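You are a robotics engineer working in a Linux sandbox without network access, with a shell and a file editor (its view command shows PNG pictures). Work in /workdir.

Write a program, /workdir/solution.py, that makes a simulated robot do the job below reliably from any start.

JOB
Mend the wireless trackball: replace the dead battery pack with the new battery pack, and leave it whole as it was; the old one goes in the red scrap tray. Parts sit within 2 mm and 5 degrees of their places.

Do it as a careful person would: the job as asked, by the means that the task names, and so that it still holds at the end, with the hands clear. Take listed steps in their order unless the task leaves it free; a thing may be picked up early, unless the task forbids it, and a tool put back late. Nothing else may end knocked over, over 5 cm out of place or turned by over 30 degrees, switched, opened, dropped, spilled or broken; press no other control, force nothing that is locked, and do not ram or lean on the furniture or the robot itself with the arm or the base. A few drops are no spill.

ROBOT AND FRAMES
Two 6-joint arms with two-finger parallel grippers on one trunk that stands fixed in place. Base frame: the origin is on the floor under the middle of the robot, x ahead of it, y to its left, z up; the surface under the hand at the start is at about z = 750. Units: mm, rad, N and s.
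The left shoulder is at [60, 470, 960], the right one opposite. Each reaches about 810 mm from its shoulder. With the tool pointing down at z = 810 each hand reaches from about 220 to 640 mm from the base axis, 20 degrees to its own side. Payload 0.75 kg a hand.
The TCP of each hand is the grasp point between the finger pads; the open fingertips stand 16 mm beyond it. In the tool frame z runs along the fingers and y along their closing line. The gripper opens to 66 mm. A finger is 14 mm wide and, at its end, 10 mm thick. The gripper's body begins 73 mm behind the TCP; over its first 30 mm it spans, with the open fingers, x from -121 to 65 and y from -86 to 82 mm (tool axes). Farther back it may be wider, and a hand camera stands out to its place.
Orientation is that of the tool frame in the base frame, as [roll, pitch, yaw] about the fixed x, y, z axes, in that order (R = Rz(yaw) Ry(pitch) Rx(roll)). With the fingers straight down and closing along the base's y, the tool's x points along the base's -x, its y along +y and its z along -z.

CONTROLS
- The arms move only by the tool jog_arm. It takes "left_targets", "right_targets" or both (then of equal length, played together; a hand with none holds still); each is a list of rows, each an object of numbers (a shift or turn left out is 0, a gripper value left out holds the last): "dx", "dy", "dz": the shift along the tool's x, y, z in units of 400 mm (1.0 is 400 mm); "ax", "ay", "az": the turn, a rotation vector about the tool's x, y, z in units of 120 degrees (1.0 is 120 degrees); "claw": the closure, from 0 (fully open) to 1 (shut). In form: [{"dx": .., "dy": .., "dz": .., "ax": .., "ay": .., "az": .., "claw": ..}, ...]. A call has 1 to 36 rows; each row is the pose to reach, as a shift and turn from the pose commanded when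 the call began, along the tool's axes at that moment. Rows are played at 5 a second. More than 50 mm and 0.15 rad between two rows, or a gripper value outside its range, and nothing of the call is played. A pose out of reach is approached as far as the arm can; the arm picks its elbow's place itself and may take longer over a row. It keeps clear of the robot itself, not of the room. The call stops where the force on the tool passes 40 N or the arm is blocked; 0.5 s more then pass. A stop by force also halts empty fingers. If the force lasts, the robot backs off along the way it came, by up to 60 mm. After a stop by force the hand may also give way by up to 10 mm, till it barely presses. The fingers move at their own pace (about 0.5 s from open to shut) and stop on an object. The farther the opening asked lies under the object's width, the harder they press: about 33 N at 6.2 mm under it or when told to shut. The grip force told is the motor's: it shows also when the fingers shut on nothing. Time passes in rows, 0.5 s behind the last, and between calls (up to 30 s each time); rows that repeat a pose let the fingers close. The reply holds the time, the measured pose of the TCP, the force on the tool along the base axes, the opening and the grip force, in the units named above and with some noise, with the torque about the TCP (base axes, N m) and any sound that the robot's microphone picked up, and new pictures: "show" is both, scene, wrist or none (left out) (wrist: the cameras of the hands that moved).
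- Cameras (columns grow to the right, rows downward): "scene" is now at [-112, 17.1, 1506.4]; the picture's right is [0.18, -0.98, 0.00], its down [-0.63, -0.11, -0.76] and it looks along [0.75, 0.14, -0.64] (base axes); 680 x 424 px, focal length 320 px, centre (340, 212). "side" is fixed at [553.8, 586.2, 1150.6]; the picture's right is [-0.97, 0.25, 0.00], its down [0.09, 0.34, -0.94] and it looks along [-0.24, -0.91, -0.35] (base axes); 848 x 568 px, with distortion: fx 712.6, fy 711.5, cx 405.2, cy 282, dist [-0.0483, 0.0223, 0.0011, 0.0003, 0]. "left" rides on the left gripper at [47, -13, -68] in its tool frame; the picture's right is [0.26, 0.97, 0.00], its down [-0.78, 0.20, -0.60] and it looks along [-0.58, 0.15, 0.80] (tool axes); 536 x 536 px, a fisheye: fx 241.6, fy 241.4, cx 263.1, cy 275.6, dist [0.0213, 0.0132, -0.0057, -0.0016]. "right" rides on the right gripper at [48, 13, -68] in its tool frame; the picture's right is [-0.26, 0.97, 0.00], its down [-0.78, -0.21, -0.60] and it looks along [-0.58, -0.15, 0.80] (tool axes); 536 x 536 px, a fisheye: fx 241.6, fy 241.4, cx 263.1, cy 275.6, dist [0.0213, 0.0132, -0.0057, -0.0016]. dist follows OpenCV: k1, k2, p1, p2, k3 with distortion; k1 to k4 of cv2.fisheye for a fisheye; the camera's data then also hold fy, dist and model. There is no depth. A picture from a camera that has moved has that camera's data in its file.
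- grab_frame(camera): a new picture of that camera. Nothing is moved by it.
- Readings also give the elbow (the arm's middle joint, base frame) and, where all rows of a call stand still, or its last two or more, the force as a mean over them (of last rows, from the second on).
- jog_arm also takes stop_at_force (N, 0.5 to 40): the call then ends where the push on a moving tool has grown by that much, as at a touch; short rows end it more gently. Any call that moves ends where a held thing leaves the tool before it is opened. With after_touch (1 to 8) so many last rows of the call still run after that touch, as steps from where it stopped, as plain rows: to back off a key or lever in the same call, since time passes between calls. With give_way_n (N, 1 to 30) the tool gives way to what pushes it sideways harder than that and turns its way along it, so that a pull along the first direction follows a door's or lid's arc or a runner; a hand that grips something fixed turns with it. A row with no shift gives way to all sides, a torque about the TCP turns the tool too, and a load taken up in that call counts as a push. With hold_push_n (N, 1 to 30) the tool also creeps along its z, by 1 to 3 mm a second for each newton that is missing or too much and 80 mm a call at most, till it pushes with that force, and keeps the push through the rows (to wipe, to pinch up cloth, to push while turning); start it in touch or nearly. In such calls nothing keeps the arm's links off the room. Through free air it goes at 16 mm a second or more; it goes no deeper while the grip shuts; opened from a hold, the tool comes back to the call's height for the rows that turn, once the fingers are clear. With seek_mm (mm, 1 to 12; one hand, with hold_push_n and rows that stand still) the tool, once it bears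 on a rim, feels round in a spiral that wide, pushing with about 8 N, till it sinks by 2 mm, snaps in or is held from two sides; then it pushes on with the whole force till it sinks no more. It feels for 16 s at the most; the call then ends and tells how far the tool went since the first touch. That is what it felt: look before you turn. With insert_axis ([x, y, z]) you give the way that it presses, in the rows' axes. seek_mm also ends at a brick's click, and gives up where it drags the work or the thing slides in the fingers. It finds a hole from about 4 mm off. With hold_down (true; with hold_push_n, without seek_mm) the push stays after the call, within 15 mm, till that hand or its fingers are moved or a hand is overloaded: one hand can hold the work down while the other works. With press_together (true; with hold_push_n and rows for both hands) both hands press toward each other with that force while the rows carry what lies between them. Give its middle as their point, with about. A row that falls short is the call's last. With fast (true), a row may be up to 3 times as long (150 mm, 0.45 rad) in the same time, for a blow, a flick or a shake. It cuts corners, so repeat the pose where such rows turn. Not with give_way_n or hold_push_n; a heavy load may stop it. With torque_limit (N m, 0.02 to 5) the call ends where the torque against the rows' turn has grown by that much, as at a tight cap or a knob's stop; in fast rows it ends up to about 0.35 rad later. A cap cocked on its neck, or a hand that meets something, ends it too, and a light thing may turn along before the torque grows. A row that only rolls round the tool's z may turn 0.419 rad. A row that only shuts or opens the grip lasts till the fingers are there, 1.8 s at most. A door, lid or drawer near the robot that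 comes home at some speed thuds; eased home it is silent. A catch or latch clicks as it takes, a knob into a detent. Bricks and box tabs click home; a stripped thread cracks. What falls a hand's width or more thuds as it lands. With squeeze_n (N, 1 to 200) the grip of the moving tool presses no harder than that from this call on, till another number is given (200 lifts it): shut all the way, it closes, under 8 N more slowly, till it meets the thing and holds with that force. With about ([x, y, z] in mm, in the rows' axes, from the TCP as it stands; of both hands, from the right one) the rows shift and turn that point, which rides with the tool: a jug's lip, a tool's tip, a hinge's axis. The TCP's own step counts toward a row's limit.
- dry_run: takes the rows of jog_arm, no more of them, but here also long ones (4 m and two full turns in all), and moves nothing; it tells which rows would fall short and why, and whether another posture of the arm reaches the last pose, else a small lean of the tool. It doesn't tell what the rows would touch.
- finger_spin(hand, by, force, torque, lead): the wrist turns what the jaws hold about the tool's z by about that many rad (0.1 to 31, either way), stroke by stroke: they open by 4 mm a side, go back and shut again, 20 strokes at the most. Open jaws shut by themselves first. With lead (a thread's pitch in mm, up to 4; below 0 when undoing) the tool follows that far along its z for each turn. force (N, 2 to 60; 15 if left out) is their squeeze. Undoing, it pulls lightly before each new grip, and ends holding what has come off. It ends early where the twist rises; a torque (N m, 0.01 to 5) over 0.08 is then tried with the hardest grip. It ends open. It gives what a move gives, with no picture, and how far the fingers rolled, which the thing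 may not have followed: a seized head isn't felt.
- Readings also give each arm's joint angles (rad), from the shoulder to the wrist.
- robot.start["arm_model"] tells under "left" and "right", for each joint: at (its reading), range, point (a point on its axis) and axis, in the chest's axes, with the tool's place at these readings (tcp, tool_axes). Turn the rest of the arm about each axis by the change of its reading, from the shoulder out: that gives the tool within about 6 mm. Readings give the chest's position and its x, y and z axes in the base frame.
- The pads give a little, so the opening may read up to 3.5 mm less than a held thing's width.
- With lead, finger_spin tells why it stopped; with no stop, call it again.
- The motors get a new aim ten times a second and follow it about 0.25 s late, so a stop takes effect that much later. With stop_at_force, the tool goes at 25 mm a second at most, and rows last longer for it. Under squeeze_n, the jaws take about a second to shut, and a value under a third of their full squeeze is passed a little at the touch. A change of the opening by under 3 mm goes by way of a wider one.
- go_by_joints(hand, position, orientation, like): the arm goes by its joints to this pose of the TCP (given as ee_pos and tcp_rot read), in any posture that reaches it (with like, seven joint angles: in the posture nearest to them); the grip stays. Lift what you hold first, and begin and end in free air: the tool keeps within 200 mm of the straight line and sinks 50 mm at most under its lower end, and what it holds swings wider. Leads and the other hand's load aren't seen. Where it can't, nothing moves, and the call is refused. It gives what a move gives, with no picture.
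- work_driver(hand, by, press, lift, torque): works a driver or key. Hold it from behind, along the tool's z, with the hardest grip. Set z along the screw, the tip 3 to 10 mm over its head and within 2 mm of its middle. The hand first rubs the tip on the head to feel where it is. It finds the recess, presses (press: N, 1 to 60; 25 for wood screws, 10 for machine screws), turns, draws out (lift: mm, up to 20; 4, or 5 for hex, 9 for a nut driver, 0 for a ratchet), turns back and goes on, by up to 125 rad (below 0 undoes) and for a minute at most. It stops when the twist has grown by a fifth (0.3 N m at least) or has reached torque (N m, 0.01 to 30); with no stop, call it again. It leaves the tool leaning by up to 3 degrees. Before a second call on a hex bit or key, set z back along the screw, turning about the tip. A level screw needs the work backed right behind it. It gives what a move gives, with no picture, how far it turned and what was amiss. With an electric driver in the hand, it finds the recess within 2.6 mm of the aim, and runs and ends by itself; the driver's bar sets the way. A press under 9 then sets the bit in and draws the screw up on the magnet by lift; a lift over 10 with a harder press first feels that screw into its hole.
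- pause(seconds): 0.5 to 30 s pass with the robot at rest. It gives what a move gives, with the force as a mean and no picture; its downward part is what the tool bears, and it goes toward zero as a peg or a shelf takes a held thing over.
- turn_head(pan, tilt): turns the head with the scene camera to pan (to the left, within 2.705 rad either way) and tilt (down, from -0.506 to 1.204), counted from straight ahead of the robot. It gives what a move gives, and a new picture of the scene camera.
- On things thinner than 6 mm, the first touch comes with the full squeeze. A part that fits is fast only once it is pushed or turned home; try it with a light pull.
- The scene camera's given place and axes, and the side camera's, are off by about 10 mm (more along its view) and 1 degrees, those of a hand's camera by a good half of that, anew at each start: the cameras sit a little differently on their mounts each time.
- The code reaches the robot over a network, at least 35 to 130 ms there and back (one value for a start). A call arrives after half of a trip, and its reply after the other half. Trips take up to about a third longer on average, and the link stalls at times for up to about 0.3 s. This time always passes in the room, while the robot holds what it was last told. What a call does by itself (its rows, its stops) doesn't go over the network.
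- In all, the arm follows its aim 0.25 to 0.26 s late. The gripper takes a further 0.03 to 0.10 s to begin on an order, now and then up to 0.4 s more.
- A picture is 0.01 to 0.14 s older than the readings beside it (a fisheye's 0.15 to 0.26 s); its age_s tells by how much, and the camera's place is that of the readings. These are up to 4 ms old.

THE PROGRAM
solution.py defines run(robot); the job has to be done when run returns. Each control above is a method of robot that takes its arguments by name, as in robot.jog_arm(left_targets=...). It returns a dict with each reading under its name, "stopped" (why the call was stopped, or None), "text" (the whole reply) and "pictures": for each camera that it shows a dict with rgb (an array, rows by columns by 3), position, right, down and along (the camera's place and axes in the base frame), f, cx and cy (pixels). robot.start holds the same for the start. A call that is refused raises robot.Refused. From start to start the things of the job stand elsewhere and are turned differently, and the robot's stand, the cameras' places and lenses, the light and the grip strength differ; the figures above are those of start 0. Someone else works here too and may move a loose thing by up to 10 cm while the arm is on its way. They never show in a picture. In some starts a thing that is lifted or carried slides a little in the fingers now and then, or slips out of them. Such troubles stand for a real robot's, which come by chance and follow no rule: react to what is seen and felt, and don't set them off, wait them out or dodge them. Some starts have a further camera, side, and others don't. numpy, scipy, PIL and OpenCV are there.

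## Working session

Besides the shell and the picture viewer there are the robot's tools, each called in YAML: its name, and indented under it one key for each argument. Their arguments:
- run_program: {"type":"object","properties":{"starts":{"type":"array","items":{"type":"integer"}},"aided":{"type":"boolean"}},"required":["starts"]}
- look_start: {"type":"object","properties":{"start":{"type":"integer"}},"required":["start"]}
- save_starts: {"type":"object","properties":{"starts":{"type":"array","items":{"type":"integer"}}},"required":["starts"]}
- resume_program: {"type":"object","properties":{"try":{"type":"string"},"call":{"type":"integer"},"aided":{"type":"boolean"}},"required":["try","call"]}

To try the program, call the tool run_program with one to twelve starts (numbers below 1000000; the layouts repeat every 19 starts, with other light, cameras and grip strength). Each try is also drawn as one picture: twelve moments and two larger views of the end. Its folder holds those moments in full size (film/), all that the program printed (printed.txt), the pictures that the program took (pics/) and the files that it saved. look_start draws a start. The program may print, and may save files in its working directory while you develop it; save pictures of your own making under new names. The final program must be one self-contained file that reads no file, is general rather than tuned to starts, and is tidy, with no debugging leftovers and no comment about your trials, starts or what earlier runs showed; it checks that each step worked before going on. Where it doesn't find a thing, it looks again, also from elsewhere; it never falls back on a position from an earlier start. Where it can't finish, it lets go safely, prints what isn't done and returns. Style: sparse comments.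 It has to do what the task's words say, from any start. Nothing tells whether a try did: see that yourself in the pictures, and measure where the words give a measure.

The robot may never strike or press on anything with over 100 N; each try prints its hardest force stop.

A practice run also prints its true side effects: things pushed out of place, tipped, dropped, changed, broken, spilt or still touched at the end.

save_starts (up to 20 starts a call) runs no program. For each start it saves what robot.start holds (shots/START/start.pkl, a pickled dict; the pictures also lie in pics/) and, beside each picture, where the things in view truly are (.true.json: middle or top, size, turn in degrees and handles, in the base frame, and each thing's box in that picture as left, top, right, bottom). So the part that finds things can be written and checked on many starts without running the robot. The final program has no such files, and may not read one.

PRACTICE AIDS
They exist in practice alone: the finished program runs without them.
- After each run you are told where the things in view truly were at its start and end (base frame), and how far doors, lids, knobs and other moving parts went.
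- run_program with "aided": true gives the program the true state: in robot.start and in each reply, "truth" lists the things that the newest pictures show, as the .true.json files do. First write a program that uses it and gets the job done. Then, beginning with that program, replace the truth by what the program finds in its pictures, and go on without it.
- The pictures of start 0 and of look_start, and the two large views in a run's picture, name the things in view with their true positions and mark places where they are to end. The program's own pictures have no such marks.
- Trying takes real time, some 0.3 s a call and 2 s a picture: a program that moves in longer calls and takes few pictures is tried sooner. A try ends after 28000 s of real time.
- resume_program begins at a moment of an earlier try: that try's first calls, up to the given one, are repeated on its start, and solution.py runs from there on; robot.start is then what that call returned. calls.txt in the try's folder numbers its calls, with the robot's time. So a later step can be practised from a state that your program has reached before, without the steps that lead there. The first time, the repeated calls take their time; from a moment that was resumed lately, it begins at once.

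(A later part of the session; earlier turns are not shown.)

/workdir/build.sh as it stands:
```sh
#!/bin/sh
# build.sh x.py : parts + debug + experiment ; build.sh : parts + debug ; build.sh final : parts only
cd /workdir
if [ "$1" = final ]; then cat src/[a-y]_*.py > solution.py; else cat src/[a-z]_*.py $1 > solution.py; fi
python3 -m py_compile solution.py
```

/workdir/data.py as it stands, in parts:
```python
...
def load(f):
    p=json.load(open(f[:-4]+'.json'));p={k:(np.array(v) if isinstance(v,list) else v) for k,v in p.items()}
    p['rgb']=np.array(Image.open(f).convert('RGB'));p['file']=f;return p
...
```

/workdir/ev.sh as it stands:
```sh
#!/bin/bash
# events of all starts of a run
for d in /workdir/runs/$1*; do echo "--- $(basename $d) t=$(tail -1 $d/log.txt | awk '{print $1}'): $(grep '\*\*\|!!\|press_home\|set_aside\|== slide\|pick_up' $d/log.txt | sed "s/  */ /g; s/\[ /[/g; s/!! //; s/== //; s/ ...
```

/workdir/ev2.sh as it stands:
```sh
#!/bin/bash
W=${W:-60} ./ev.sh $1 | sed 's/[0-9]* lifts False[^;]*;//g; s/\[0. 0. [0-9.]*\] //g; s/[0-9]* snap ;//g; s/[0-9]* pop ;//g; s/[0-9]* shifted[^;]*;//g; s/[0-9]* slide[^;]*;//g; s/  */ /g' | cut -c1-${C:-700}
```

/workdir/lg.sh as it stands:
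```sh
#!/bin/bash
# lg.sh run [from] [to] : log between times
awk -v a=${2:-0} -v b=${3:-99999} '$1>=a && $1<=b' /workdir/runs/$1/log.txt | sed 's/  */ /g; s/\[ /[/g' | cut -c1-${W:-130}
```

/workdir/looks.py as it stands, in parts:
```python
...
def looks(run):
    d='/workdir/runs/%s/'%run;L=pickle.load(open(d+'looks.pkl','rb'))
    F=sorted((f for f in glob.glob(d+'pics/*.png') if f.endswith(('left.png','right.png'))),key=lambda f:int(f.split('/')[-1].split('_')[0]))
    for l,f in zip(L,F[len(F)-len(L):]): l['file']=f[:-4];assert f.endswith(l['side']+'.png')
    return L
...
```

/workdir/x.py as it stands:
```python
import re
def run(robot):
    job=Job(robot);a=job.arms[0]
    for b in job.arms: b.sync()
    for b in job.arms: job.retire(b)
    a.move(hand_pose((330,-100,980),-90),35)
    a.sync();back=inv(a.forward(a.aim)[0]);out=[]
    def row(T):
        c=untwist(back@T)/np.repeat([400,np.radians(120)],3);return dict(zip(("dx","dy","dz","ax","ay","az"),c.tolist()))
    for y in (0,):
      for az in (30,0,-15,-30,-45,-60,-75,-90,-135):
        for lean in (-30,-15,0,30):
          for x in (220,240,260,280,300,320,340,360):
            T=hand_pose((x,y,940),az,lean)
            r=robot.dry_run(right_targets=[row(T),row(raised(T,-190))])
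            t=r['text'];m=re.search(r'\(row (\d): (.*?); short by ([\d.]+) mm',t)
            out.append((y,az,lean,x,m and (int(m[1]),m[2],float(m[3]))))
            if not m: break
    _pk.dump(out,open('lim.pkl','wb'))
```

```bash
cd /workdir; W=150 ./lg.sh 056_start10 117 140 | grep -v 'search\|landing\|recover\|set_aside' | head -30; grep -n 'out of reach' runs/056_start10/calls.txt runs/055_start12/calls.txt | cut -c1-400 | head; python3 - <<'E'
import pickle,numpy as np
np.set_printoptions(precision=2,suppress=True)
for r,a,b in (('056_start10',117,140),('055_start12',127,146)):
  for l in pickle.load(open('/workdir/runs/%s/looks.pkl'%r,'rb')):
    if a<l['t']<b: print(r,round(l['t']),l['q'],l['bias'])
E
```

```text
 117.3 move r [342.3 -62.8 826.3] err [0.1 0.2 -0.4] [0.1 -0.1 0.1] Fz -5.0 op 55.9 
 117.3 sight r trackball [341.6 -42.2 750. ] [0. 0. 2.] q [0.98] #21 0.2s b [0 1 -3 43 16 -26]
 117.3 feel [-0. 9.9 -5.3] [180. -10. 90.] q 0.77 #22
 117.3 free place [311.6 167.8 750. ] [0. 0. 137.] 0.6s
 123.8 move r [306.1 159.6 836.7] err [2. -0.1 3.1] [0.2 -0.4 0. ] Fz 4.0 op 55.9 
 123.8 feel [-0. 12. -4.7] [179. -7. 90.] q 0.70 #23
 126.5 ** TROUBLE the right arm fell short
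 126.5 free place [326.6 167.8 750. ] [0. 0. -179.] 0.6s
 126.5 ** TROUBLE the right hand cannot reach [327. 155. 832.]
 126.5 free place [416.6 107.8 750. ] [0. 0. -179.] 0.6s
 126.5 ** TROUBLE the right hand cannot reach [417. 95. 832.]
 126.5 free place [356.6 77.8 750. ] [0. 0. -179.] 0.7s
 126.5 ** TROUBLE the right hand cannot reach [357. 65. 832.]
 126.5 free place [401.6 -192.2 750. ] [0. 0. -134.] 0.7s
 126.5 ** TROUBLE the right hand cannot reach [411. -201. 832.]
 126.5 free place [386.6 -132.2 750. ] [0. 0. -134.] 0.7s
 126.5 ** TROUBLE the right hand cannot reach [396. -141. 832.]
 126.5 free place [266.6 167.8 750. ] [0. 0. -179.] 0.7s
 126.5 ** TROUBLE the right hand cannot reach [267. 155. 832.]
 126.5 free place [416.6 -42.2 750. ] [0. 0. -179.] 0.8s
 126.5 ** TROUBLE the right hand cannot reach [417. -55. 832.]
 126.5 free place [401.6 17.8 750. ] [0. 0. -179.] 0.8s
 126.5 ** TROUBLE the right hand cannot reach [402. 5. 832.]
 126.5 free place [341.6 92.8 750. ] [0. 0. 91.] 0.8s
 135.9 move r [327.8 91.6 830.6] err [-0.9 -0.7 -1.8] [0.4 0.7 -0.3] Fz 3.0 op 55.9 
 135.9 feel [-0. 10. -4.8] [179. -10. 90.] q 0.93 #24
 138.0 move r [329.5 93.7 786.7] err [-0.6 1.4 -2.2] [0.6 0.4 -0.3] Fz 3.0 op 55.9 
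 138.0 feel [-0.1 12.1 -4.8] [179. -7. 90.] q 0.72 #25
 138.0 ** TROUBLE the right hand cannot reach [329. 92. 778.]
 138.0 free place [416.6 -72.2 750. ] [0. 0. -134.] 0.9s
056_start10 117 [0.92 0.57 1.57 0.11 0.84 2.39] [ 0.   -0.   -0.01  0.04  0.02 -0.02]
056_start10 124 [ 1.32  0.89  1.28 -1.66  0.41  1.9 ] [ 0.    0.   -0.    0.04  0.02 -0.03]
056_start10 136 [ 1.4   1.05  0.96 -1.19  1.17  1.93] [ 0.    0.   -0.    0.04  0.02 -0.03]
056_start10 138 [ 1.39  1.14  0.91 -1.15  1.12  1.94] [ 0.    0.   -0.    0.04  0.02 -0.03]
055_start12 128 [0.91 0.5  1.68 0.16 0.78 2.41] [ 0.   -0.    0.01 -0.01  0.02 -0.01]
055_start12 132 [ 1.23  0.57  1.97 -0.91  1.35  2.61] [ 0.   -0.    0.01 -0.01  0.02 -0.01]
055_start12 138 [ 0.91  0.75  1.57 -0.56  1.7   2.69] [ 0.   -0.    0.01 -0.01  0.02 -0.01]
055_start12 141 [ 0.91  0.87  1.54 -0.56  1.63  2.72] [ 0.   -0.    0.01 -0.01  0.02 -0.01]
```

```bash
cd /workdir; for r in 056_start10:12[3-6] 055_start12:13[2-4]; do grep " ${r#*:}\.[0-9]" runs/${r%:*}/calls.txt | cut -c1-150 | head -6; done; head -3 runs/056_start10/calls.txt | cut -c1-200; ls runs/056_start10 | grep -v fit; grep -c 'fell short' runs/0[345]*/log.txt | grep -v ':0'
```

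```text
82 123.8 s jog_arm
83 123.9 s grab_frame
84 125.7 s jog_arm
85 126.5 s go_by_joints
83 132.1 s jog_arm
84 132.2 s grab_frame
85 133.7 s jog_arm
86 134.6 s go_by_joints
1 1.2 s go_by_joints
2 2.0 s go_by_joints
3 3.7 s jog_arm
calls.txt
chart026.png
chart063.png
chart210.png
chart244.png
chart305.png
chart366.png
chart621.png
film
film.png
log.txt
looks.pkl
pics
printed.txt
solution.py
runs/055_start12/log.txt:1
runs/056_start10/log.txt:1
```

```bash
cd /workdir; sed -i "s/^SEED=.*/SEED=7;WHO=['cover','cover2']/" x_drop.py; ./build.sh x_drop.py
```

```text
(no output)
```

run_program:
  starts: [15,16,17,18,0]

```text
start 15: the program ran to its end; ended at 451 s after 298 calls; force stops 0; side effects: none; picture: runs/057_start15/film.png
truly, at the start (base frame, mm): wireless trackball middle [373.0, 33.0, 772.0], turned -110.0 degrees; new battery pack middle [305.0, 207.0, 757.0], turned 49.0 degrees; palm cover middle [345.0, 43.0, 775.0], turned -110.0 degrees; red scrap tray top [340.0, -135.0, 754.0], turned -90.0 degrees; sponge middle [518.0, 275.0, 766.0]; scrap tray middle [340.0, -135.0, 760.0], turned -90.0 degrees; mug middle [560.0, 145.0, 797.0], turned -150.0 degrees; print button middle [632.0, 254.0, 803.0], slid to -0.0 (shut 0.0, open 2.0); red game controller right stick middle [571.0, 419.0, 801.0], turned to 0.0 degrees (shut -22.0, open 22.0); lid middle [620.0, 45.0, 960.0], turned -90.0 degrees; instruction card middle [344.0, -290.0, 751.0], turned -90.0 degrees; red game controller direction pad middle [570.0, 471.0, 794.0], slid to -0.0 (shut 0.0, open 2.0); red game controller middle [557.0, 445.0, 771.0], turned -90.0 degrees; label printer lid middle [709.0, 280.0, 833.0], turned to -0.0 degrees (shut 0.0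, open 105.0); water bottle middle [620.0, 45.0, 856.0], turned -90.0 degrees; cross screwdriver middle [525.0, -265.0, 765.0], turned -76.0 degrees
truly, at the end (base frame, mm): wireless trackball middle [383.0, 30.0, 772.0], turned -109.0 degrees; new battery pack middle [360.0, 38.0, 765.0], turned -109.0 degrees; palm cover middle [354.0, 40.0, 775.0], turned -110.0 degrees; dead battery pack middle [340.0, -133.0, 761.0], turned 12.0 degrees; red scrap tray top [340.0, -135.0, 754.0], turned -90.0 degrees; instruction card middle [344.0, -290.0, 751.0], turned -90.0 degrees; sponge middle [518.0, 275.0, 766.0]; red game controller right stick middle [571.0, 419.0, 801.0], turned to 0.0 degrees (shut -22.0, open 22.0); scrap tray middle [340.0, -135.0, 760.0], turned -90.0 degrees; red game controller direction pad middle [570.0, 471.0, 794.0], slid to -0.0 (shut 0.0, open 2.0); cross screwdriver middle [525.0, -265.0, 765.0], turned -76.0 degrees; red game controller middle [557.0, 445.0, 771.0], turned -90.0 degrees; red game controller left stick middle [594.0, 497.0, 796.0], turned to 0.0 degrees (shut -22.0, open 22.0); marker pen middle [525.0, 610.0, 759.0], turned -102.0 degrees; print button middle [632.0, 254.0, 803.0], slid to -0.0 (shut 0.0, open 2.0); mug middle [560.0, 145.0, 797.0], turned -150.0 degrees
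truly, parts that move: print button slides from 0 (shut) to 2 (open) mm: -0 at the start, -0 to -0 on the way, -0 at the end; red game controller right stick turns from -22 (shut) to 22 (open) degrees: 0 at the start, 0 to 0 on the way, 0 at the end; red game controller direction pad slides from 0 (shut) to 2 (open) mm: -0 at the start, -0 to -0 on the way, -0 at the end; label printer lid turns from 0 (shut) to 105 (open) degrees: -0 at the start, -0 to -0 on the way, -0 at the end; red game controller left stick turns from -22 (shut) to 22 (open) degrees: 0 at the start, 0 to 0 on the way, 0 at the end; clone button slides from 0 (shut) to 2 (open) mm: -0 at the start, -0 to -0 on the way, -0 at the end; red game controller button 2 slides from 0 (shut) to 2 (open) mm: -0 at the start, -0 to -0 on the way, -0 at the end; screen cleaner spray bottle trigger turns from 0 (shut) to 20 (open) degrees: -0 at the start, -0 to -0 on the way, -0 at the end
While step1: test drop
While step4: test drop
left 0

start 16: the program ran to its end; ended at 450 s after 288 calls; force stops 0; side effects: none; picture: runs/057_start16/film.png
truly, at the start (base frame, mm): wireless trackball middle [384.0, 119.0, 772.0], turned -38.0 degrees; new battery pack middle [323.0, 6.0, 757.0], turned 60.0 degrees; palm cover middle [365.0, 95.0, 775.0], turned -38.0 degrees; red scrap tray top [298.0, -100.0, 754.0], turned 10.0 degrees; scrap tray middle [298.0, -100.0, 760.0], turned 10.0 degrees; lid middle [620.0, -5.0, 960.0], turned -90.0 degrees; sponge middle [518.0, 225.0, 766.0]; instruction card middle [347.0, -282.0, 751.0], turned -81.0 degrees; mug middle [560.0, 95.0, 797.0], turned -150.0 degrees; print button middle [632.0, 204.0, 803.0], slid to -0.0 (shut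 0.0, open 2.0); water bottle middle [620.0, -5.0, 856.0], turned -90.0 degrees; red game controller right stick middle [571.0, 369.0, 801.0], turned to 0.0 degrees (shut -22.0, open 22.0); game case middle [600.0, -136.0, 785.0], turned -101.0 degrees; game case middle [600.0, -133.0, 771.0], turned -84.0 degrees
truly, at the end (base frame, mm): wireless trackball middle [383.0, 115.0, 772.0], turned -39.0 degrees; new battery pack middle [368.0, 97.0, 765.0], turned -39.0 degrees; palm cover middle [363.0, 92.0, 775.0], turned -40.0 degrees; dead battery pack middle [300.0, -102.0, 761.0], turned 178.0 degrees; red scrap tray top [298.0, -100.0, 754.0], turned 10.0 degrees; instruction card middle [347.0, -282.0, 751.0], turned -81.0 degrees; red game controller right stick middle [571.0, 369.0, 801.0], turned to 0.0 degrees (shut -22.0, open 22.0); red game controller direction pad middle [569.0, 421.0, 794.0], slid to -0.0 (shut 0.0, open 2.0); cross screwdriver middle [525.0, -315.0, 765.0], turned -76.0 degrees; red game controller home button middle [580.0, 395.0, 791.0], slid to -0.0 (shut 0.0, open 2.0); red game controller middle [557.0, 395.0, 771.0], turned -90.0 degrees; red game controller button 3 middle [580.0, 343.0, 791.0], slid to -0.0 (shut 0.0, open 2.0); marker pen middle [525.0, 560.0, 759.0], turned -102.0 degrees; red game controller left stick middle [594.0, 447.0, 796.0], turned to 0.0 degrees (shut -22.0, open 22.0); sponge middle [518.0, 225.0, 766.0]; scrap tray middle [298.0, -100.0, 760.0], turned 10.0 degrees
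truly, parts that move: print button slides from 0 (shut) to 2 (open) mm: -0 at the start, -0 to -0 on the way, -0 at the end; red game controller right stick turns from -22 (shut) to 22 (open) degrees: 0 at the start, 0 to 0 on the way, 0 at the end; red game controller direction pad slides from 0 (shut) to 2 (open) mm: -0 at the start, -0 to -0 on the way, -0 at the end; red game controller left stick turns from -22 (shut) to 22 (open) degrees: 0 at the start, 0 to 0 on the way, 0 at the end; label printer lid turns from 0 (shut) to 105 (open) degrees: -0 at the start, -0 to -0 on the way, -0 at the end; red game controller button 2 slides from 0 (shut) to 2 (open) mm: -0 at the start, -0 to -0 on the way, -0 at the end; red game controller home button slides from 0 (shut) to 2 (open) mm: -0 at the start, -0 to -0 on the way, -0 at the end; red game controller button 3 slides from 0 (shut) to 2 (open) mm: -0 at the start, -0 to -0 on the way, -0 at the end
While step1: test drop
While step3: the new pack is not where it was
While step4: test drop
left 0

start 17: the program ran to its end; ended at 516 s after 330 calls; force stops 0; side effects: none; picture: runs/057_start17/film.png
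truly, at the start (base frame, mm): wireless trackball middle [453.0, 62.0, 772.0], turned -82.0 degrees; new battery pack middle [358.0, -76.0, 757.0], turned -7.0 degrees; palm cover middle [423.0, 58.0, 775.0], turned -82.0 degrees; red scrap tray top [351.0, -182.0, 754.0], turned 9.0 degrees; scrap tray middle [351.0, -182.0, 760.0], turned 9.0 degrees; sponge middle [568.0, 175.0, 766.0]; instruction card middle [391.0, -338.0, 751.0], turned -84.0 degrees; red game controller right stick middle [621.0, 319.0, 801.0], turned to 0.0 degrees (shut -22.0, open 22.0); mug middle [610.0, 45.0, 797.0], turned -150.0 degrees; lid middle [670.0, -55.0, 960.0], turned -90.0 degrees; print button middle [682.0, 154.0, 803.0], slid to -0.0 (shut 0.0, open 2.0); red game controller middle [607.0, 345.0, 771.0], turned -90.0 degrees; red game controller direction pad middle [619.0, 371.0, 794.0], slid to -0.0 (shut 0.0, open 2.0); red game controller left stick middle [644.0, 397.0, 796.0], turned to 0.0 degrees (shut -22.0, open 22.0); game case middle [650.0, -186.0, 785.0], turned -101.0 degrees; water bottle middle [670.0, -55.0, 856.0], turned -90.0 degrees
truly, at the end (base frame, mm): wireless trackball middle [453.0, 74.0, 772.0], turned -85.0 degrees; new battery pack middle [429.0, 72.0, 765.0], turned -85.0 degrees; palm cover middle [422.0, 72.0, 775.0], turned -85.0 degrees; dead battery pack middle [350.0, -180.0, 761.0], turned 6.0 degrees; red scrap tray top [351.0, -182.0, 754.0], turned 9.0 degrees; instruction card middle [391.0, -338.0, 751.0], turned -84.0 degrees; scrap tray middle [351.0, -182.0, 760.0], turned 9.0 degrees; cross screwdriver middle [575.0, -365.0, 765.0], turned -76.0 degrees; marker pen middle [575.0, 510.0, 759.0], turned -102.0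 degrees; red game controller direction pad middle [619.0, 371.0, 794.0], slid to -0.0 (shut 0.0, open 2.0); red game controller right stick middle [621.0, 319.0, 801.0], turned to 0.0 degrees (shut -22.0, open 22.0); red game controller home button middle [630.0, 345.0, 791.0], slid to -0.0 (shut 0.0, open 2.0); red game controller middle [607.0, 345.0, 771.0], turned -90.0 degrees; red game controller left stick middle [644.0, 397.0, 796.0], turned to 0.0 degrees (shut -22.0, open 22.0); red game controller button 3 middle [630.0, 293.0, 791.0], slid to -0.0 (shut 0.0, open 2.0); red game controller button 4 middle [641.0, 304.0, 789.0], slid to -0.0 (shut 0.0, open 2.0)
truly, parts that move: red game controller right stick turns from -22 (shut) to 22 (open) degrees: 0 at the start, 0 to 0 on the way, 0 at the end; print button slides from 0 (shut) to 2 (open) mm: -0 at the start, -0 to -0 on the way, -0 at the end; red game controller direction pad slides from 0 (shut) to 2 (open) mm: -0 at the start, -0 to -0 on the way, -0 at the end; red game controller left stick turns from -22 (shut) to 22 (open) degrees: 0 at the start, 0 to 0 on the way, 0 at the end; label printer lid turns from 0 (shut) to 105 (open) degrees: -0 at the start, -0 to -0 on the way, -0 at the end; red game controller button 2 slides from 0 (shut) to 2 (open) mm: -0 at the start, -0 to -0 on the way, -0 at the end; red game controller home button slides from 0 (shut) to 2 (open) mm: -0 at the start, -0 to -0 on the way, -0 at the end; red game controller button 3 slides from 0 (shut) to 2 (open) mm: -0 at the start, -0 to -0 on the way, -0 at the end
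While step1: test drop
While step4: test drop
left 0

start 18: the program ran to its end; ended at 444 s after 292 calls; force stops 0; side effects: none; picture: runs/057_start18/film.png
truly, at the start (base frame, mm): wireless trackball middle [448.0, 96.0, 772.0], turned -15.0 degrees; new battery pack middle [536.0, -37.0, 757.0], turned -53.0 degrees; palm cover middle [440.0, 67.0, 775.0], turned -15.0 degrees; red scrap tray top [460.0, -195.0, 754.0], turned 19.0 degrees; scrap tray middle [460.0, -195.0, 760.0], turned 19.0 degrees; lid middle [720.0, -55.0, 960.0], turned -90.0 degrees; water bottle middle [720.0, -55.0, 856.0], turned -90.0 degrees; game case middle [700.0, -186.0, 785.0], turned -101.0 degrees; instruction card middle [446.0, -406.0, 751.0], turned -91.0 degrees; game case middle [700.0, -183.0, 771.0], turned -84.0 degrees; mug middle [660.0, 45.0, 797.0], turned -150.0 degrees; game case middle [700.0, -180.0, 757.0], turned -95.0 degrees; cross screwdriver middle [625.0, -365.0, 765.0], turned -76.0 degrees; sponge middle [618.0, 175.0, 766.0]
truly, at the end (base frame, mm): wireless trackball middle [444.0, 100.0, 772.0], turned -17.0 degrees; new battery pack middle [437.0, 77.0, 765.0], turned -17.0 degrees; palm cover middle [435.0, 70.0, 775.0], turned -17.0 degrees; dead battery pack middle [459.0, -194.0, 761.0], turned 1.0 degrees; red scrap tray top [460.0, -195.0, 754.0], turned 19.0 degrees; instruction card middle [446.0, -406.0, 751.0], turned -91.0 degrees; scrap tray middle [460.0, -195.0, 760.0], turned 19.0 degrees; cross screwdriver middle [625.0, -365.0, 765.0], turned -76.0 degrees; marker pen middle [625.0, 510.0, 759.0], turned -102.0 degrees
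truly, parts that move: top pedestal drawer slides from 0 (shut) to 455 (open) mm: 0 at the start, 0 to 0 on the way, 0 at the end; red game controller right stick turns from -22 (shut) to 22 (open) degrees: 0 at the start, 0 to 0 on the way, 0 at the end; print button slides from 0 (shut) to 2 (open) mm: -0 at the start, -0 to -0 on the way, -0 at the end; red game controller direction pad slides from 0 (shut) to 2 (open) mm: -0 at the start, -0 to -0 on the way, -0 at the end; label printer lid turns from 0 (shut) to 105 (open) degrees: -0 at the start, -0 to -0 on the way, -0 at the end; red game controller button 3 slides from 0 (shut) to 2 (open) mm: -0 at the start, -0 to -0 on the way, -0 at the end; red game controller button 2 slides from 0 (shut) to 2 (open) mm: -0 at the start, -0 to -0 on the way, -0 at the end; red game controller button 4 slides from 0 (shut) to 2 (open) mm: -0 at the start, -0 to -0 on the way, -0 at the end
While step1: test drop
While step4: test drop
left 0

start 0: the program ran to its end; ended at 455 s after 289 calls; force stops 0; side effects: none; picture: runs/057_start0/film.png
truly, at the start (base frame, mm): wireless trackball middle [549.0, -113.0, 772.0], turned -59.0 degrees; new battery pack middle [437.0, -136.0, 757.0], turned 165.0 degrees; palm cover middle [523.0, -128.0, 775.0], turned -59.0 degrees; red scrap tray top [484.0, 47.0, 754.0], turned -1.0 degrees; scrap tray middle [484.0, 47.0, 760.0], turned -1.0 degrees; instruction card middle [488.0, -296.0, 751.0], turned -86.0 degrees; cross screwdriver middle [675.0, -315.0, 765.0], turned -76.0 degrees; sponge middle [668.0, 225.0, 766.0]
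truly, at the end (base frame, mm): wireless trackball middle [550.0, -108.0, 772.0], turned -65.0 degrees; new battery pack middle [529.0, -118.0, 765.0], turned -65.0 degrees; palm cover middle [523.0, -121.0, 775.0], turned -66.0 degrees; dead battery pack middle [494.0, 57.0, 761.0], turned 13.0 degrees; red scrap tray top [486.0, 49.0, 754.0], turned -1.0 degrees; instruction card middle [488.0, -296.0, 751.0], turned -86.0 degrees
truly, parts that move: red game controller right stick turns from -22 (shut) to 22 (open) degrees: 0 at the start, 0 to 0 on the way, 0 at the end; red game controller button 2 slides from 0 (shut) to 2 (open) mm: -0 at the start, -0 to -0 on the way, -0 at the end; red game controller button 3 slides from 0 (shut) to 2 (open) mm: -0 at the start, -0 to -0 on the way, -0 at the end; top pedestal drawer slides from 0 (shut) to 455 (open) mm: 0 at the start, 0 to 0 on the way, 0 at the end; label printer lid turns from 0 (shut) to 105 (open) degrees: -0 at the start, -0 to -0 on the way, -0 at the end; print button slides from 0 (shut) to 2 (open) mm: -0 at the start, -0 to -0 on the way, -0 at the end
While step1: test drop
While step4: test drop
left 0
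```

```bash
cd /workdir; W=75 ./ev2.sh 057
```

```text
--- 057_start0 t=454.6: 0 plan {'cover': 1, 'cover2': 0}; 119 set_aside right; 126 DROP cover [552.1 -161.5 814. ] [-5. 5. -154.]; 133 ** TROUBLE test drop; 133 pick_up cover; 169 set_aside right; 261 pick_up new pack; 313 press_home new pack; 330 pick_up cover; 352 DROP cover2 [490.9 -182.7 810.1] [-0. -0. -115.]; 358 ** TROUBLE test drop; 358 pick_up cover; 
--- 057_start15 t=451.3: 0 plan {'cover': 0, 'cover2': 0}; 125 DROP cover [351.3 -17.9 805.5] [0. -0. -3.]; 130 ** TROUBLE test drop; 130 pick_up cover; 172 set_aside right; 258 pick_up new pack; 299 press_home new pack; 311 pick_up cover; 338 DROP cover2 [436.6 -66.4 819.3] [-0. -0. -95.]; 343 ** TROUBLE test drop; 343 pick_up cover; 
--- 057_start16 t=450.2: 0 plan {'cover': 1, 'cover2': 2}; 129 set_aside left; 132 DROP cover [365. 248.9 815.6] [0. 0. 180.]; 139 ** TROUBLE test drop; 139 pick_up cover; 167 set_aside left; 258 pick_up new pack; 280 ** TROUBLE the new pack is not where it was; 283 pick_up new pack; 322 press_home new pack; 336 pick_up cover; 365 DROP cover2 [378.8 144.9 819.1] [0. 0. -179.]; 372 ** TROUBLE test drop; 372 pick_up cover; 380 press_home cover; 
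--- 057_start17 t=516.0: 0 plan {'cover': 1, 'cover2': 3}; 127 set_aside right; 135 DROP cover [470.5 -92. 815.2] [-10. 7. -153.]; 140 ** TROUBLE test drop; 140 pick_up cover; 175 set_aside right; 266 pick_up new pack; 302 press_home new pack; 314 pick_up cover; 347 DROP cover2 [433.9 -35.4 801. ] [-1. 1. 7.]; 352 ** TROUBLE test drop; 352 pick_up cover; 397 unsuited [0.3 8.6 -9.8] [180. -7. 88.]; 397 set_aside right; 424 pick_up cover; 
--- 057_start18 t=444.2: 0 plan {'cover': 1, 'cover2': 0}; 127 set_aside right; 131 DROP cover [472.3 -82.9 815.8] [-14. -7. 90.]; 138 ** TROUBLE test drop; 138 pick_up cover; 164 set_aside right; 256 pick_up new pack; 295 press_home new pack; 306 pick_up cover; 327 DROP cover2 [389.9 -128.8 819.5] [0. -0. -148.]; 334 ** TROUBLE test drop; 334 pick_up cover; 
```

```bash
cd /workdir; sed -i "s/^SEED=.*/SEED=11;WHO=['dead pack','new pack']/" x_drop.py; ./build.sh x_drop.py; W=130 ./lg.sh 057_start0 225 262 | grep -v search | grep -A40 lay_in | head -16
```

```text
 240.0 == lay_in_tray right
 243.0 move r [498.5 46. 855.9] err [-0.2 -0.1 3.6] [0.2 0. 0.1] Fz 1.0 op 23.4 
 243.0 feel [0.2 -0. 2.2] [180. -9. 89.] q 0.86 #52
 243.0 sight r scrap tray [497.9 35.8 750. ] [0. 0. -3.] q [0.36, 0.93, 0.91] #53 0.2s b [0 -4 10 -61 -27 -14]
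 245.4 move r [499.7 31.3 808.7] err [0.3 0.3 2.4] [0.1 -0.4 0.2] Fz 2.0 op 23.4 
 245.4 sight r scrap tray [497.4 34.7 750. ] [0. 0. -2.] q [0.92] #54 0.1s b [0 -4 9 -62 -21 -22]
 245.4 feel [0. -0.3 1.5] [180. -9. 89.] q 0.95 #55
 247.8 move r [500.1 30.6 782.5] err [1.3 0.9 0.9] [0.3 -0. -0.2] Fz 3.0 op 23.4 push 0
 249.3 grip r (33.4,) 32.9 [500.3 30.4 782.4]
 250.9 move r [500.7 30. 827. ] err [0.4 -0.4 2. ] [-0.1 0. -0. ] Fz -3.0 op 32.9 
 250.9 == locate scrap tray
 252.7 move r [501.8 29.3 884.6] err [1.1 -0.7 4.6] [0.1 -0.4 -0.1] Fz -4.0 op 32.9 
 256.7 move r [262.7 -399.8 1000.2] err [2.7 0.2 0.2] [0.1 0. -0.2] Fz 1.0 op 66.1 
 259.7 move l [418.8 112.6 998.9] err [-0.1 -0.3 -1.1] [0.5 0.5 0.1] Fz -3.0 op 66.0 
 259.7 sight l scrap tray [502.9 43.5 750. ] [0. 0. 0.] q [0.89] #56 0.0s b [0 5 -20 -41 -10 2]
 261.6 move l [453.8 91.3 881.2] err [-0.4 0.9 1.2] [0.1 0.2 0.1] Fz -0.0 op 66.0 
```

run_program:
  starts: [1,3,6,9,13,16]

```text
start 1: the program ran to its end; ended at 1118 s after 618 calls; force stops 0; side effects: none; picture: runs/058_start1/film.png
truly, at the start (base frame, mm): wireless trackball middle [448.0, 42.0, 772.0], turned -95.0 degrees; new battery pack middle [335.0, 37.0, 757.0], turned -126.0 degrees; palm cover middle [417.0, 44.0, 775.0], turned -95.0 degrees; red scrap tray top [390.0, -135.0, 754.0], turned -90.0 degrees; scrap tray middle [390.0, -135.0, 760.0], turned -90.0 degrees; instruction card middle [391.0, -284.0, 751.0], turned -106.0 degrees; lid middle [670.0, 45.0, 960.0], turned -90.0 degrees; mug middle [610.0, 145.0, 797.0], turned -150.0 degrees
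truly, at the end (base frame, mm): wireless trackball middle [432.0, -11.0, 772.0], turned 15.0 degrees; new battery pack middle [438.0, -34.0, 767.0], turned 16.0 degrees; palm cover middle [352.0, -6.0, 764.0], turned -126.0 degrees; dead battery pack middle [391.0, -134.0, 761.0], turned 75.0 degrees; red scrap tray top [390.0, -135.0, 754.0], turned -90.0 degrees; instruction card middle [391.0, -284.0, 751.0], turned -106.0 degrees; scrap tray middle [390.0, -135.0, 760.0], turned -90.0 degrees; sponge middle [568.0, 275.0, 766.0]; red game controller right stick middle [621.0, 419.0, 801.0], turned to 0.0 degrees (shut -22.0, open 22.0); cross screwdriver middle [575.0, -265.0, 765.0], turned -76.0 degrees; red game controller direction pad middle [619.0, 471.0, 794.0], slid to -0.0 (shut 0.0, open 2.0); red game controller middle [607.0, 445.0, 771.0], turned -90.0 degrees; red game controller left stick middle [644.0, 497.0, 796.0], turned to 0.0 degrees (shut -22.0, open 22.0)
truly, parts that move: red game controller right stick turns from -22 (shut) to 22 (open) degrees: 0 at the start, 0 to 0 on the way, 0 at the end; red game controller direction pad slides from 0 (shut) to 2 (open) mm: -0 at the start, -0 to -0 on the way, -0 at the end; red game controller left stick turns from -22 (shut) to 22 (open) degrees: 0 at the start, 0 to 0 on the way, 0 at the end; print button slides from 0 (shut) to 2 (open) mm: -0 at the start, -0 to -0 on the way, -0 at the end; red game controller button 2 slides from 0 (shut) to 2 (open) mm: -0 at the start, -0 to -0 on the way, -0 at the end; red game controller right trigger button slides from 0 (shut) to 4 (open) mm: -0 at the start, -0 to -0 on the way, -0 at the end; label printer lid turns from 0 (shut) to 105 (open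) degrees: -0 at the start, -0 to -0 on the way, -0 at the end; red game controller button 3 slides from 0 (shut) to 2 (open) mm: -0 at the start, -0 to -0 on the way, -0 at the end
While step2: test drop
While step2: the dead pack is not where it was
solution.py:1564: UserWarning: Gimbal lock detected. Setting third angle to zero since it is not possible to uniquely determine all angles.
  if after: after(r,*a,**k)
While step2: the dead pack is not where it was
While step2: the dead pack is not to be seen
While step2: the dead pack is not where it was
While step2: the dead pack is not where it was
While step2: the fingers did not shut on the dead pack
While step3: test drop
While step3: the fingers did not shut on the new pack
While step3: the fingers did not shut on the new pack
While step3: the new pack has turned
time
left 3

start 3: the program ran to its end; ended at 492 s after 319 calls; force stops 0; side effects: none; picture: runs/058_start3/film.png
truly, at the start (base frame, mm): wireless trackball middle [383.0, 10.0, 772.0], turned -124.0 degrees; new battery pack middle [392.0, 152.0, 757.0], turned 169.0 degrees; palm cover middle [358.0, 27.0, 775.0], turned -124.0 degrees; red scrap tray top [390.0, -135.0, 754.0], turned -90.0 degrees; scrap tray middle [390.0, -135.0, 760.0], turned -90.0 degrees; lid middle [670.0, 45.0, 960.0], turned -90.0 degrees; instruction card middle [375.0, -270.0, 751.0], turned -92.0 degrees; mug middle [610.0, 145.0, 797.0], turned -150.0 degrees; sponge middle [568.0, 275.0, 766.0]; water bottle middle [670.0, 45.0, 856.0], turned -90.0 degrees
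truly, at the end (base frame, mm): wireless trackball middle [391.0, 19.0, 772.0], turned -121.0 degrees; new battery pack middle [371.0, 31.0, 765.0], turned -121.0 degrees; palm cover middle [365.0, 34.0, 775.0], turned -121.0 degrees; dead battery pack middle [401.0, -157.0, 761.0], turned 26.0 degrees; red scrap tray top [393.0, -148.0, 754.0], turned -85.0 degrees; instruction card middle [375.0, -270.0, 751.0], turned -92.0 degrees; scrap tray middle [393.0, -148.0, 760.0], turned -85.0 degrees; sponge middle [568.0, 275.0, 766.0]; red game controller right stick middle [621.0, 419.0, 801.0], turned to 0.0 degrees (shut -22.0, open 22.0); cross screwdriver middle [575.0, -265.0, 765.0], turned -76.0 degrees; red game controller middle [607.0, 445.0, 771.0], turned -90.0 degrees
truly, parts that move: red game controller right stick turns from -22 (shut) to 22 (open) degrees: 0 at the start, 0 to 0 on the way, 0 at the end; red game controller left stick turns from -22 (shut) to 22 (open) degrees: 0 at the start, 0 to 0 on the way, 0 at the end; print button slides from 0 (shut) to 2 (open) mm: -0 at the start, -0 to -0 on the way, -0 at the end; label printer lid turns from 0 (shut) to 105 (open) degrees: -0 at the start, -0 to -0 on the way, -0 at the end; red game controller button 2 slides from 0 (shut) to 2 (open) mm: -0 at the start, -0 to -0 on the way, -0 at the end; top pedestal drawer slides from 0 (shut) to 455 (open) mm: 0 at the start, 0 to 0 on the way, 0 at the end; red game controller direction pad slides from 0 (shut) to 2 (open) mm: -0 at the start, -0 to -0 on the way, -0 at the end; red game controller button 3 slides from 0 (shut) to 2 (open) mm: -0 at the start, -0 to -0 on the way, -0 at the end
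While step2: test drop
While step3: test drop
left 0

start 6: the program ran to its end; ended at 521 s after 329 calls; force stops 0; side effects: none; picture: runs/058_start6/film.png
truly, at the start (base frame, mm): wireless trackball middle [395.0, 40.0, 772.0], turned -93.0 degrees; new battery pack middle [322.0, 136.0, 757.0], turned -139.0 degrees; palm cover middle [364.0, 41.0, 775.0], turned -93.0 degrees; red scrap tray top [332.0, -86.0, 754.0], turned -21.0 degrees; scrap tray middle [332.0, -86.0, 760.0], turned -21.0 degrees; instruction card middle [359.0, -254.0, 751.0], turned -91.0 degrees; lid middle [620.0, 45.0, 960.0], turned -90.0 degrees; cross screwdriver middle [525.0, -265.0, 765.0], turned -76.0 degrees; sponge middle [518.0, 275.0, 766.0]; game case middle [600.0, -86.0, 785.0], turned -101.0 degrees; mug middle [560.0, 145.0, 797.0], turned -150.0 degrees; game case middle [600.0, -83.0, 771.0], turned -84.0 degrees; game case middle [600.0, -80.0, 757.0], turned -95.0 degrees; water bottle middle [620.0, 45.0, 856.0], turned -90.0 degrees; print button middle [632.0, 254.0, 803.0], slid to -0.0 (shut 0.0, open 2.0); red game controller right stick middle [571.0, 419.0, 801.0], turned to 0.0 degrees (shut -22.0, open 22.0)
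truly, at the end (base frame, mm): wireless trackball middle [373.0, 38.0, 772.0], turned -94.0 degrees; new battery pack middle [350.0, 40.0, 765.0], turned -95.0 degrees; palm cover middle [343.0, 40.0, 775.0], turned -94.0 degrees; dead battery pack middle [331.0, -88.0, 766.0], turned 68.0 degrees; red scrap tray top [332.0, -86.0, 754.0], turned -21.0 degrees; instruction card middle [359.0, -254.0, 751.0], turned -91.0 degrees; sponge middle [518.0, 275.0, 766.0]; red game controller right stick middle [571.0, 419.0, 801.0], turned to 0.0 degrees (shut -22.0, open 22.0); red game controller middle [557.0, 445.0, 771.0], turned -90.0 degrees; cross screwdriver middle [525.0, -265.0, 765.0], turned -76.0 degrees; red game controller left stick middle [594.0, 497.0, 796.0], turned to 0.0 degrees (shut -22.0, open 22.0); scrap tray middle [332.0, -86.0, 760.0], turned -21.0 degrees; marker pen middle [525.0, 610.0, 759.0], turned -102.0 degrees; print button middle [632.0, 254.0, 803.0], slid to -0.0 (shut 0.0, open 2.0); mug middle [560.0, 145.0, 797.0], turned -150.0 degrees
truly, parts that move: print button slides from 0 (shut) to 2 (open) mm: -0 at the start, -0 to -0 on the way, -0 at the end; red game controller right stick turns from -22 (shut) to 22 (open) degrees: 0 at the start, 0 to 0 on the way, 0 at the end; red game controller direction pad slides from 0 (shut) to 2 (open) mm: -0 at the start, -0 to -0 on the way, -0 at the end; label printer lid turns from 0 (shut) to 105 (open) degrees: -0 at the start, -0 to -0 on the way, -0 at the end; red game controller left stick turns from -22 (shut) to 22 (open) degrees: 0 at the start, 0 to 0 on the way, 0 at the end; red game controller button 2 slides from 0 (shut) to 2 (open) mm: -0 at the start, -0 to -0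 on the way, -0 at the end; screen cleaner spray bottle trigger turns from 0 (shut) to 20 (open) degrees: -0 at the start, -0 to -0 on the way, -0 at the end; red game controller right shoulder button slides from 0 (shut) to 2 (open) mm: -0 at the start, -0 to -0 on the way, -0 at the end
While step2: test drop
solution.py:1564: UserWarning: Gimbal lock detected. Setting third angle to zero since it is not possible to uniquely determine all angles.
  if after: after(r,*a,**k)
While step2: the dead pack is not where it was
While step3: test drop
left 0

start 9: the program ran to its end; ended at 580 s after 379 calls; force stops 0; side effects: none; picture: runs/058_start9/film.png
truly, at the start (base frame, mm): wireless trackball middle [411.0, -33.0, 772.0], turned -100.0 degrees; new battery pack middle [349.0, 63.0, 757.0], turned -125.0 degrees; palm cover middle [381.0, -27.0, 775.0], turned -100.0 degrees; red scrap tray top [390.0, -135.0, 754.0], turned -90.0 degrees; instruction card middle [402.0, -293.0, 751.0], turned -95.0 degrees; scrap tray middle [390.0, -135.0, 760.0], turned -90.0 degrees; cross screwdriver middle [575.0, -265.0, 765.0], turned -76.0 degrees; lid middle [670.0, 45.0, 960.0], turned -90.0 degrees; mug middle [610.0, 145.0, 797.0], turned -150.0 degrees; sponge middle [568.0, 275.0, 766.0]; water bottle middle [670.0, 45.0, 856.0], turned -90.0 degrees; game case middle [650.0, -86.0, 785.0], turned -101.0 degrees; game case middle [650.0, -83.0, 771.0], turned -84.0 degrees; game case middle [650.0, -80.0, 757.0], turned -95.0 degrees; print button middle [682.0, 254.0, 803.0], slid to -0.0 (shut 0.0, open 2.0)
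truly, at the end (base frame, mm): wireless trackball middle [414.0, -27.0, 772.0], turned -94.0 degrees; new battery pack middle [390.0, -25.0, 765.0], turned -94.0 degrees; palm cover middle [383.0, -25.0, 775.0], turned -93.0 degrees; dead battery pack middle [391.0, -137.0, 761.0], turned -2.0 degrees; red scrap tray top [390.0, -135.0, 754.0], turned -90.0 degrees; instruction card middle [402.0, -293.0, 751.0], turned -95.0 degrees; scrap tray middle [390.0, -135.0, 760.0], turned -90.0 degrees; sponge middle [568.0, 275.0, 766.0]; red game controller right stick middle [621.0, 419.0, 801.0], turned to 0.0 degrees (shut -22.0, open 22.0); cross screwdriver middle [575.0, -265.0, 765.0], turned -76.0 degrees; red game controller direction pad middle [619.0, 471.0, 794.0], slid to -0.0 (shut 0.0, open 2.0); red game controller middle [607.0, 445.0, 771.0], turned -90.0 degrees; red game controller left stick middle [644.0, 497.0, 796.0], turned to 0.0 degrees (shut -22.0, open 22.0)
truly, parts that move: print button slides from 0 (shut) to 2 (open) mm: -0 at the start, -0 to -0 on the way, -0 at the end; red game controller right stick turns from -22 (shut) to 22 (open) degrees: 0 at the start, 0 to 0 on the way, 0 at the end; red game controller direction pad slides from 0 (shut) to 2 (open) mm: -0 at the start, -0 to -0 on the way, -0 at the end; red game controller button 2 slides from 0 (shut) to 2 (open) mm: -0 at the start, -0 to -0 on the way, -0 at the end; red game controller left stick turns from -22 (shut) to 22 (open) degrees: 0 at the start, 0 to 0 on the way, 0 at the end; red game controller button 1 slides from 0 (shut) to 2 (open) mm: -0 at the start, -0 to -0 on the way, -0 at the end; top pedestal drawer slides from 0 (shut) to 455 (open) mm: 0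 at the start, 0 to 0 on the way, 0 at the end; red game controller button 3 slides from 0 (shut) to 2 (open) mm: -0 at the start, -0 to -0 on the way, -0 at the end
While step2: test drop
While step2: the fingers did not shut on the dead pack
While step3: the new pack is not where it was
While step3: test drop
left 0

start 13: the program ran to its end; ended at 512 s after 332 calls; force stops 0; side effects: none; picture: runs/058_start13/film.png
truly, at the start (base frame, mm): wireless trackball middle [406.0, -59.0, 772.0], turned -104.0 degrees; new battery pack middle [269.0, -28.0, 757.0], turned 163.0 degrees; palm cover middle [376.0, -52.0, 775.0], turned -104.0 degrees; red scrap tray top [340.0, -185.0, 754.0], turned -90.0 degrees; scrap tray middle [340.0, -185.0, 760.0], turned -90.0 degrees; instruction card middle [363.0, -328.0, 751.0], turned -95.0 degrees; cross screwdriver middle [525.0, -315.0, 765.0], turned -76.0 degrees; lid middle [620.0, -5.0, 960.0], turned -90.0 degrees; game case middle [600.0, -136.0, 785.0], turned -101.0 degrees; game case middle [600.0, -133.0, 771.0], turned -84.0 degrees; game case middle [600.0, -130.0, 757.0], turned -95.0 degrees; mug middle [560.0, 95.0, 797.0], turned -150.0 degrees; water bottle middle [620.0, -5.0, 856.0], turned -90.0 degrees; sponge middle [518.0, 225.0, 766.0]
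truly, at the end (base frame, mm): wireless trackball middle [400.0, -63.0, 772.0], turned -102.0 degrees; new battery pack middle [377.0, -58.0, 765.0], turned -102.0 degrees; palm cover middle [370.0, -57.0, 775.0], turned -102.0 degrees; dead battery pack middle [342.0, -177.0, 761.0], turned 171.0 degrees; red scrap tray top [334.0, -198.0, 754.0], turned -95.0 degrees; instruction card middle [363.0, -328.0, 751.0], turned -95.0 degrees; scrap tray middle [334.0, -198.0, 760.0], turned -95.0 degrees; cross screwdriver middle [525.0, -315.0, 765.0], turned -76.0 degrees; red game controller right stick middle [571.0, 369.0, 801.0], turned to 0.0 degrees (shut -22.0, open 22.0); red game controller middle [557.0, 395.0, 771.0], turned -90.0 degrees; marker pen middle [525.0, 560.0, 759.0], turned -102.0 degrees; sponge middle [518.0, 225.0, 766.0]; red game controller left stick middle [594.0, 447.0, 796.0], turned to 0.0 degrees (shut -22.0, open 22.0)
truly, parts that move: red game controller right stick turns from -22 (shut) to 22 (open) degrees: 0 at the start, 0 to 0 on the way, 0 at the end; red game controller left stick turns from -22 (shut) to 22 (open) degrees: 0 at the start, 0 to 0 on the way, 0 at the end; red game controller direction pad slides from 0 (shut) to 2 (open) mm: -0 at the start, -0 to -0 on the way, -0 at the end; print button slides from 0 (shut) to 2 (open) mm: -0 at the start, -0 to -0 on the way, -0 at the end; red game controller button 2 slides from 0 (shut) to 2 (open) mm: -0 at the start, -0 to -0 on the way, -0 at the end; label printer lid turns from 0 (shut) to 105 (open) degrees: -0 at the start, -0 to -0 on the way, -0 at the end; red game controller button 3 slides from 0 (shut) to 2 (open) mm: -0 at the start, -0 to -0 on the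 way, -0 at the end; duplicator power switch turns from -9 (shut) to 9 (open) degrees: -9 at the start, -9 to -9 on the way, -9 at the end
While step2: test drop
While step3: the new pack is not where it was
While step3: test drop
solution.py:1564: UserWarning: Gimbal lock detected. Setting third angle to zero since it is not possible to uniquely determine all angles.
  if after: after(r,*a,**k)
While step3: the new pack has turned
left 0

start 16: the program ran to its end; ended at 785 s after 345 calls; force stops 0; side effects: none; picture: runs/058_start16/film.png
truly, at the start (base frame, mm): wireless trackball middle [384.0, 119.0, 772.0], turned -38.0 degrees; new battery pack middle [323.0, 6.0, 757.0], turned 60.0 degrees; palm cover middle [365.0, 95.0, 775.0], turned -38.0 degrees; red scrap tray top [298.0, -100.0, 754.0], turned 10.0 degrees; scrap tray middle [298.0, -100.0, 760.0], turned 10.0 degrees; lid middle [620.0, -5.0, 960.0], turned -90.0 degrees; sponge middle [518.0, 225.0, 766.0]; instruction card middle [347.0, -282.0, 751.0], turned -81.0 degrees; mug middle [560.0, 95.0, 797.0], turned -150.0 degrees; print button middle [632.0, 204.0, 803.0], slid to -0.0 (shut 0.0, open 2.0); water bottle middle [620.0, -5.0, 856.0], turned -90.0 degrees; red game controller right stick middle [571.0, 369.0, 801.0], turned to 0.0 degrees (shut -22.0, open 22.0); game case middle [600.0, -136.0, 785.0], turned -101.0 degrees; game case middle [600.0, -133.0, 771.0], turned -84.0 degrees
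truly, at the end (base frame, mm): wireless trackball middle [388.0, 118.0, 772.0], turned 180.0 degrees; new battery pack middle [195.0, 114.0, 53.0], turned -22.0 degrees; palm cover middle [387.0, 258.0, 764.0], turned -179.0 degrees; dead battery pack middle [316.0, -116.0, 761.0], turned 165.0 degrees; red scrap tray top [298.0, -100.0, 754.0], turned 10.0 degrees; instruction card middle [347.0, -282.0, 751.0], turned -81.0 degrees; red game controller right stick middle [571.0, 369.0, 801.0], turned to 0.0 degrees (shut -22.0, open 22.0); red game controller direction pad middle [569.0, 421.0, 794.0], slid to -0.0 (shut 0.0, open 2.0); cross screwdriver middle [525.0, -315.0, 765.0], turned -76.0 degrees; red game controller home button middle [580.0, 395.0, 791.0], slid to -0.0 (shut 0.0, open 2.0); red game controller middle [557.0, 395.0, 771.0], turned -90.0 degrees; sponge middle [518.0, 225.0, 766.0]; marker pen middle [525.0, 560.0, 759.0], turned -102.0 degrees; red game controller left stick middle [594.0, 447.0, 796.0], turned to 0.0 degrees (shut -22.0, open 22.0); scrap tray middle [298.0, -100.0, 760.0], turned 10.0 degrees; clone button middle [610.0, 500.0, 811.0], slid to -0.0 (shut 0.0, open 2.0)
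truly, parts that move: print button slides from 0 (shut) to 2 (open) mm: -0 at the start, -0 to -0 on the way, -0 at the end; red game controller right stick turns from -22 (shut) to 22 (open) degrees: 0 at the start, 0 to 0 on the way, 0 at the end; red game controller direction pad slides from 0 (shut) to 2 (open) mm: -0 at the start, -0 to -0 on the way, -0 at the end; red game controller left stick turns from -22 (shut) to 22 (open) degrees: 0 at the start, 0 to 0 on the way, 0 at the end; label printer lid turns from 0 (shut) to 105 (open) degrees: -0 at the start, -0 to -0 on the way, -0 at the end; red game controller button 2 slides from 0 (shut) to 2 (open) mm: -0 at the start, -0 to -0 on the way, -0 at the end; red game controller button 1 slides from 0 (shut) to 2 (open) mm: -0 at the start, -0 to -0 on the way, -0 at the end; red game controller home button slides from 0 (shut) to 2 (open) mm: -0 at the start, -0 to -0 on the way, -0 at the end
While step2: test drop
While step3: test drop
While step3: the new pack is not to be seen
While step3: the new pack is not to be seen
While step3: the new pack is not to be seen
left 3
```

```bash
cd /workdir; W=75 C=600 ./ev2.sh 058
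```

```text
--- 058_start1 t=1117.5: 0 plan {'dead pack': 0, 'new pack': 2}; 123 set_aside right; 204 DROP dead pack [431.1 -26.5 803.3] [1. -1. 2.]; 209 ** TROUBLE test drop; 216 pick_up dead pack; 228 ** TROUBLE the dead pack is not where it was; 235 pick_up dead pack; 257 ** TROUBLE the dead pack is not where it was; 268 pick_up dead pack; 403 ** TROUBLE the dead pack is not to be seen; 410 pick_up dead pack; 461 ** TROUBLE the dead pack is not where it was; 469 pick_up dead pack; 572 ** TROUBLE the dead pack is not where it was; 582 pick_up dead pack; 646 ** TROUBLE the fingers did not shut on the dea
--- 058_start13 t=511.5: 0 plan {'dead pack': 1, 'new pack': 1}; 119 set_aside right; 190 DROP dead pack [369.5 -94.1 815.4] [1. -1. 6.]; 196 ** TROUBLE test drop; 203 pick_up dead pack; 255 pick_up new pack; 267 ** TROUBLE the new pack is not where it was; 270 pick_up new pack; 292 DROP new pack [296. -82.7 813. ] [-0. 2. 143.]; 299 ** TROUBLE test drop; 299 pick_up new pack; 343 unsuited [3.3 0.2 0.2] [-179. 61. -179.]; 343 set_aside right; 355 ** TROUBLE the new pack has turned; 355 pick_up new pack; 405 pick_up cover; 
--- 058_start16 t=784.5: 0 plan {'dead pack': 1, 'new pack': 1}; 129 set_aside left; 200 DROP dead pack [310.7 -97.3 834.6] [6. 3. 179.]; 207 ** TROUBLE test drop; 216 pick_up new pack; 251 DROP new pack [350.2 73.1 818.1] [4. -1. 121.]; 252 thud ; 258 ** TROUBLE test drop; 258 pick_up new pack; 428 ** TROUBLE the new pack is not to be seen; 428 pick_up new pack; 613 ** TROUBLE the new pack is not to be seen; 613 pick_up new pack; 779 ** TROUBLE the new pack is not to be seen;
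--- 058_start3 t=492.0: 0 plan {'dead pack': 1, 'new pack': 2}; 124 set_aside right; 192 DROP dead pack [374.3 -65.5 817.8] [2. -0. -0.]; 199 ** TROUBLE test drop; 206 pick_up dead pack; 263 pick_up new pack; 295 DROP new pack [381.8 -9.4 813.3] [1. 0. -1.]; 301 ** TROUBLE test drop; 301 pick_up new pack; 369 press_home new pack; 398 pick_up cover; 
--- 058_start6 t=521.0: 0 plan {'dead pack': 1, 'new pack': 0}; 125 set_aside left; 197 DROP dead pack [382.1 32.3 815. ] [2. 0. 179.]; 202 ** TROUBLE test drop; 212 pick_up dead pack; 259 ** TROUBLE the dead pack is not where it was; 270 pick_up dead pack; 352 pick_up new pack; 377 DROP new pack [328.8 135.3 814.5] [0. 0. -139.]; 383 ** TROUBLE test drop; 383 pick_up new pack; 423 press_home new pack; 434 pick_up cover; 
--- 058_start9 t=580.2: 0 plan {'dead pack': 0, 'new pack': 2}; 120 set_aside right; 190 DROP dead pack [410.5 -35.7 809.9] [0. -0. -1.]; 197 ** TROUBLE test drop; 204 pick_up dead pack; 236 ** TROUBLE the fingers did not shut on the dead pack; 245 pick_up dead pack; 331 pick_up new pack; 362 ** TROUBLE the new pack is not where it was; 366 pick_up new pack; 399 unsuited [0. 0.5 -1.2] [-180. 0. -90.]; 399 set_aside left; 405 DROP new pack [335.5 66.1 774.9] [-0. 0. -36.]; 412 ** TROUBLE test drop; 415 pick_up new pack; 476 press_home new pack; 490 pick_up cover; 
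```

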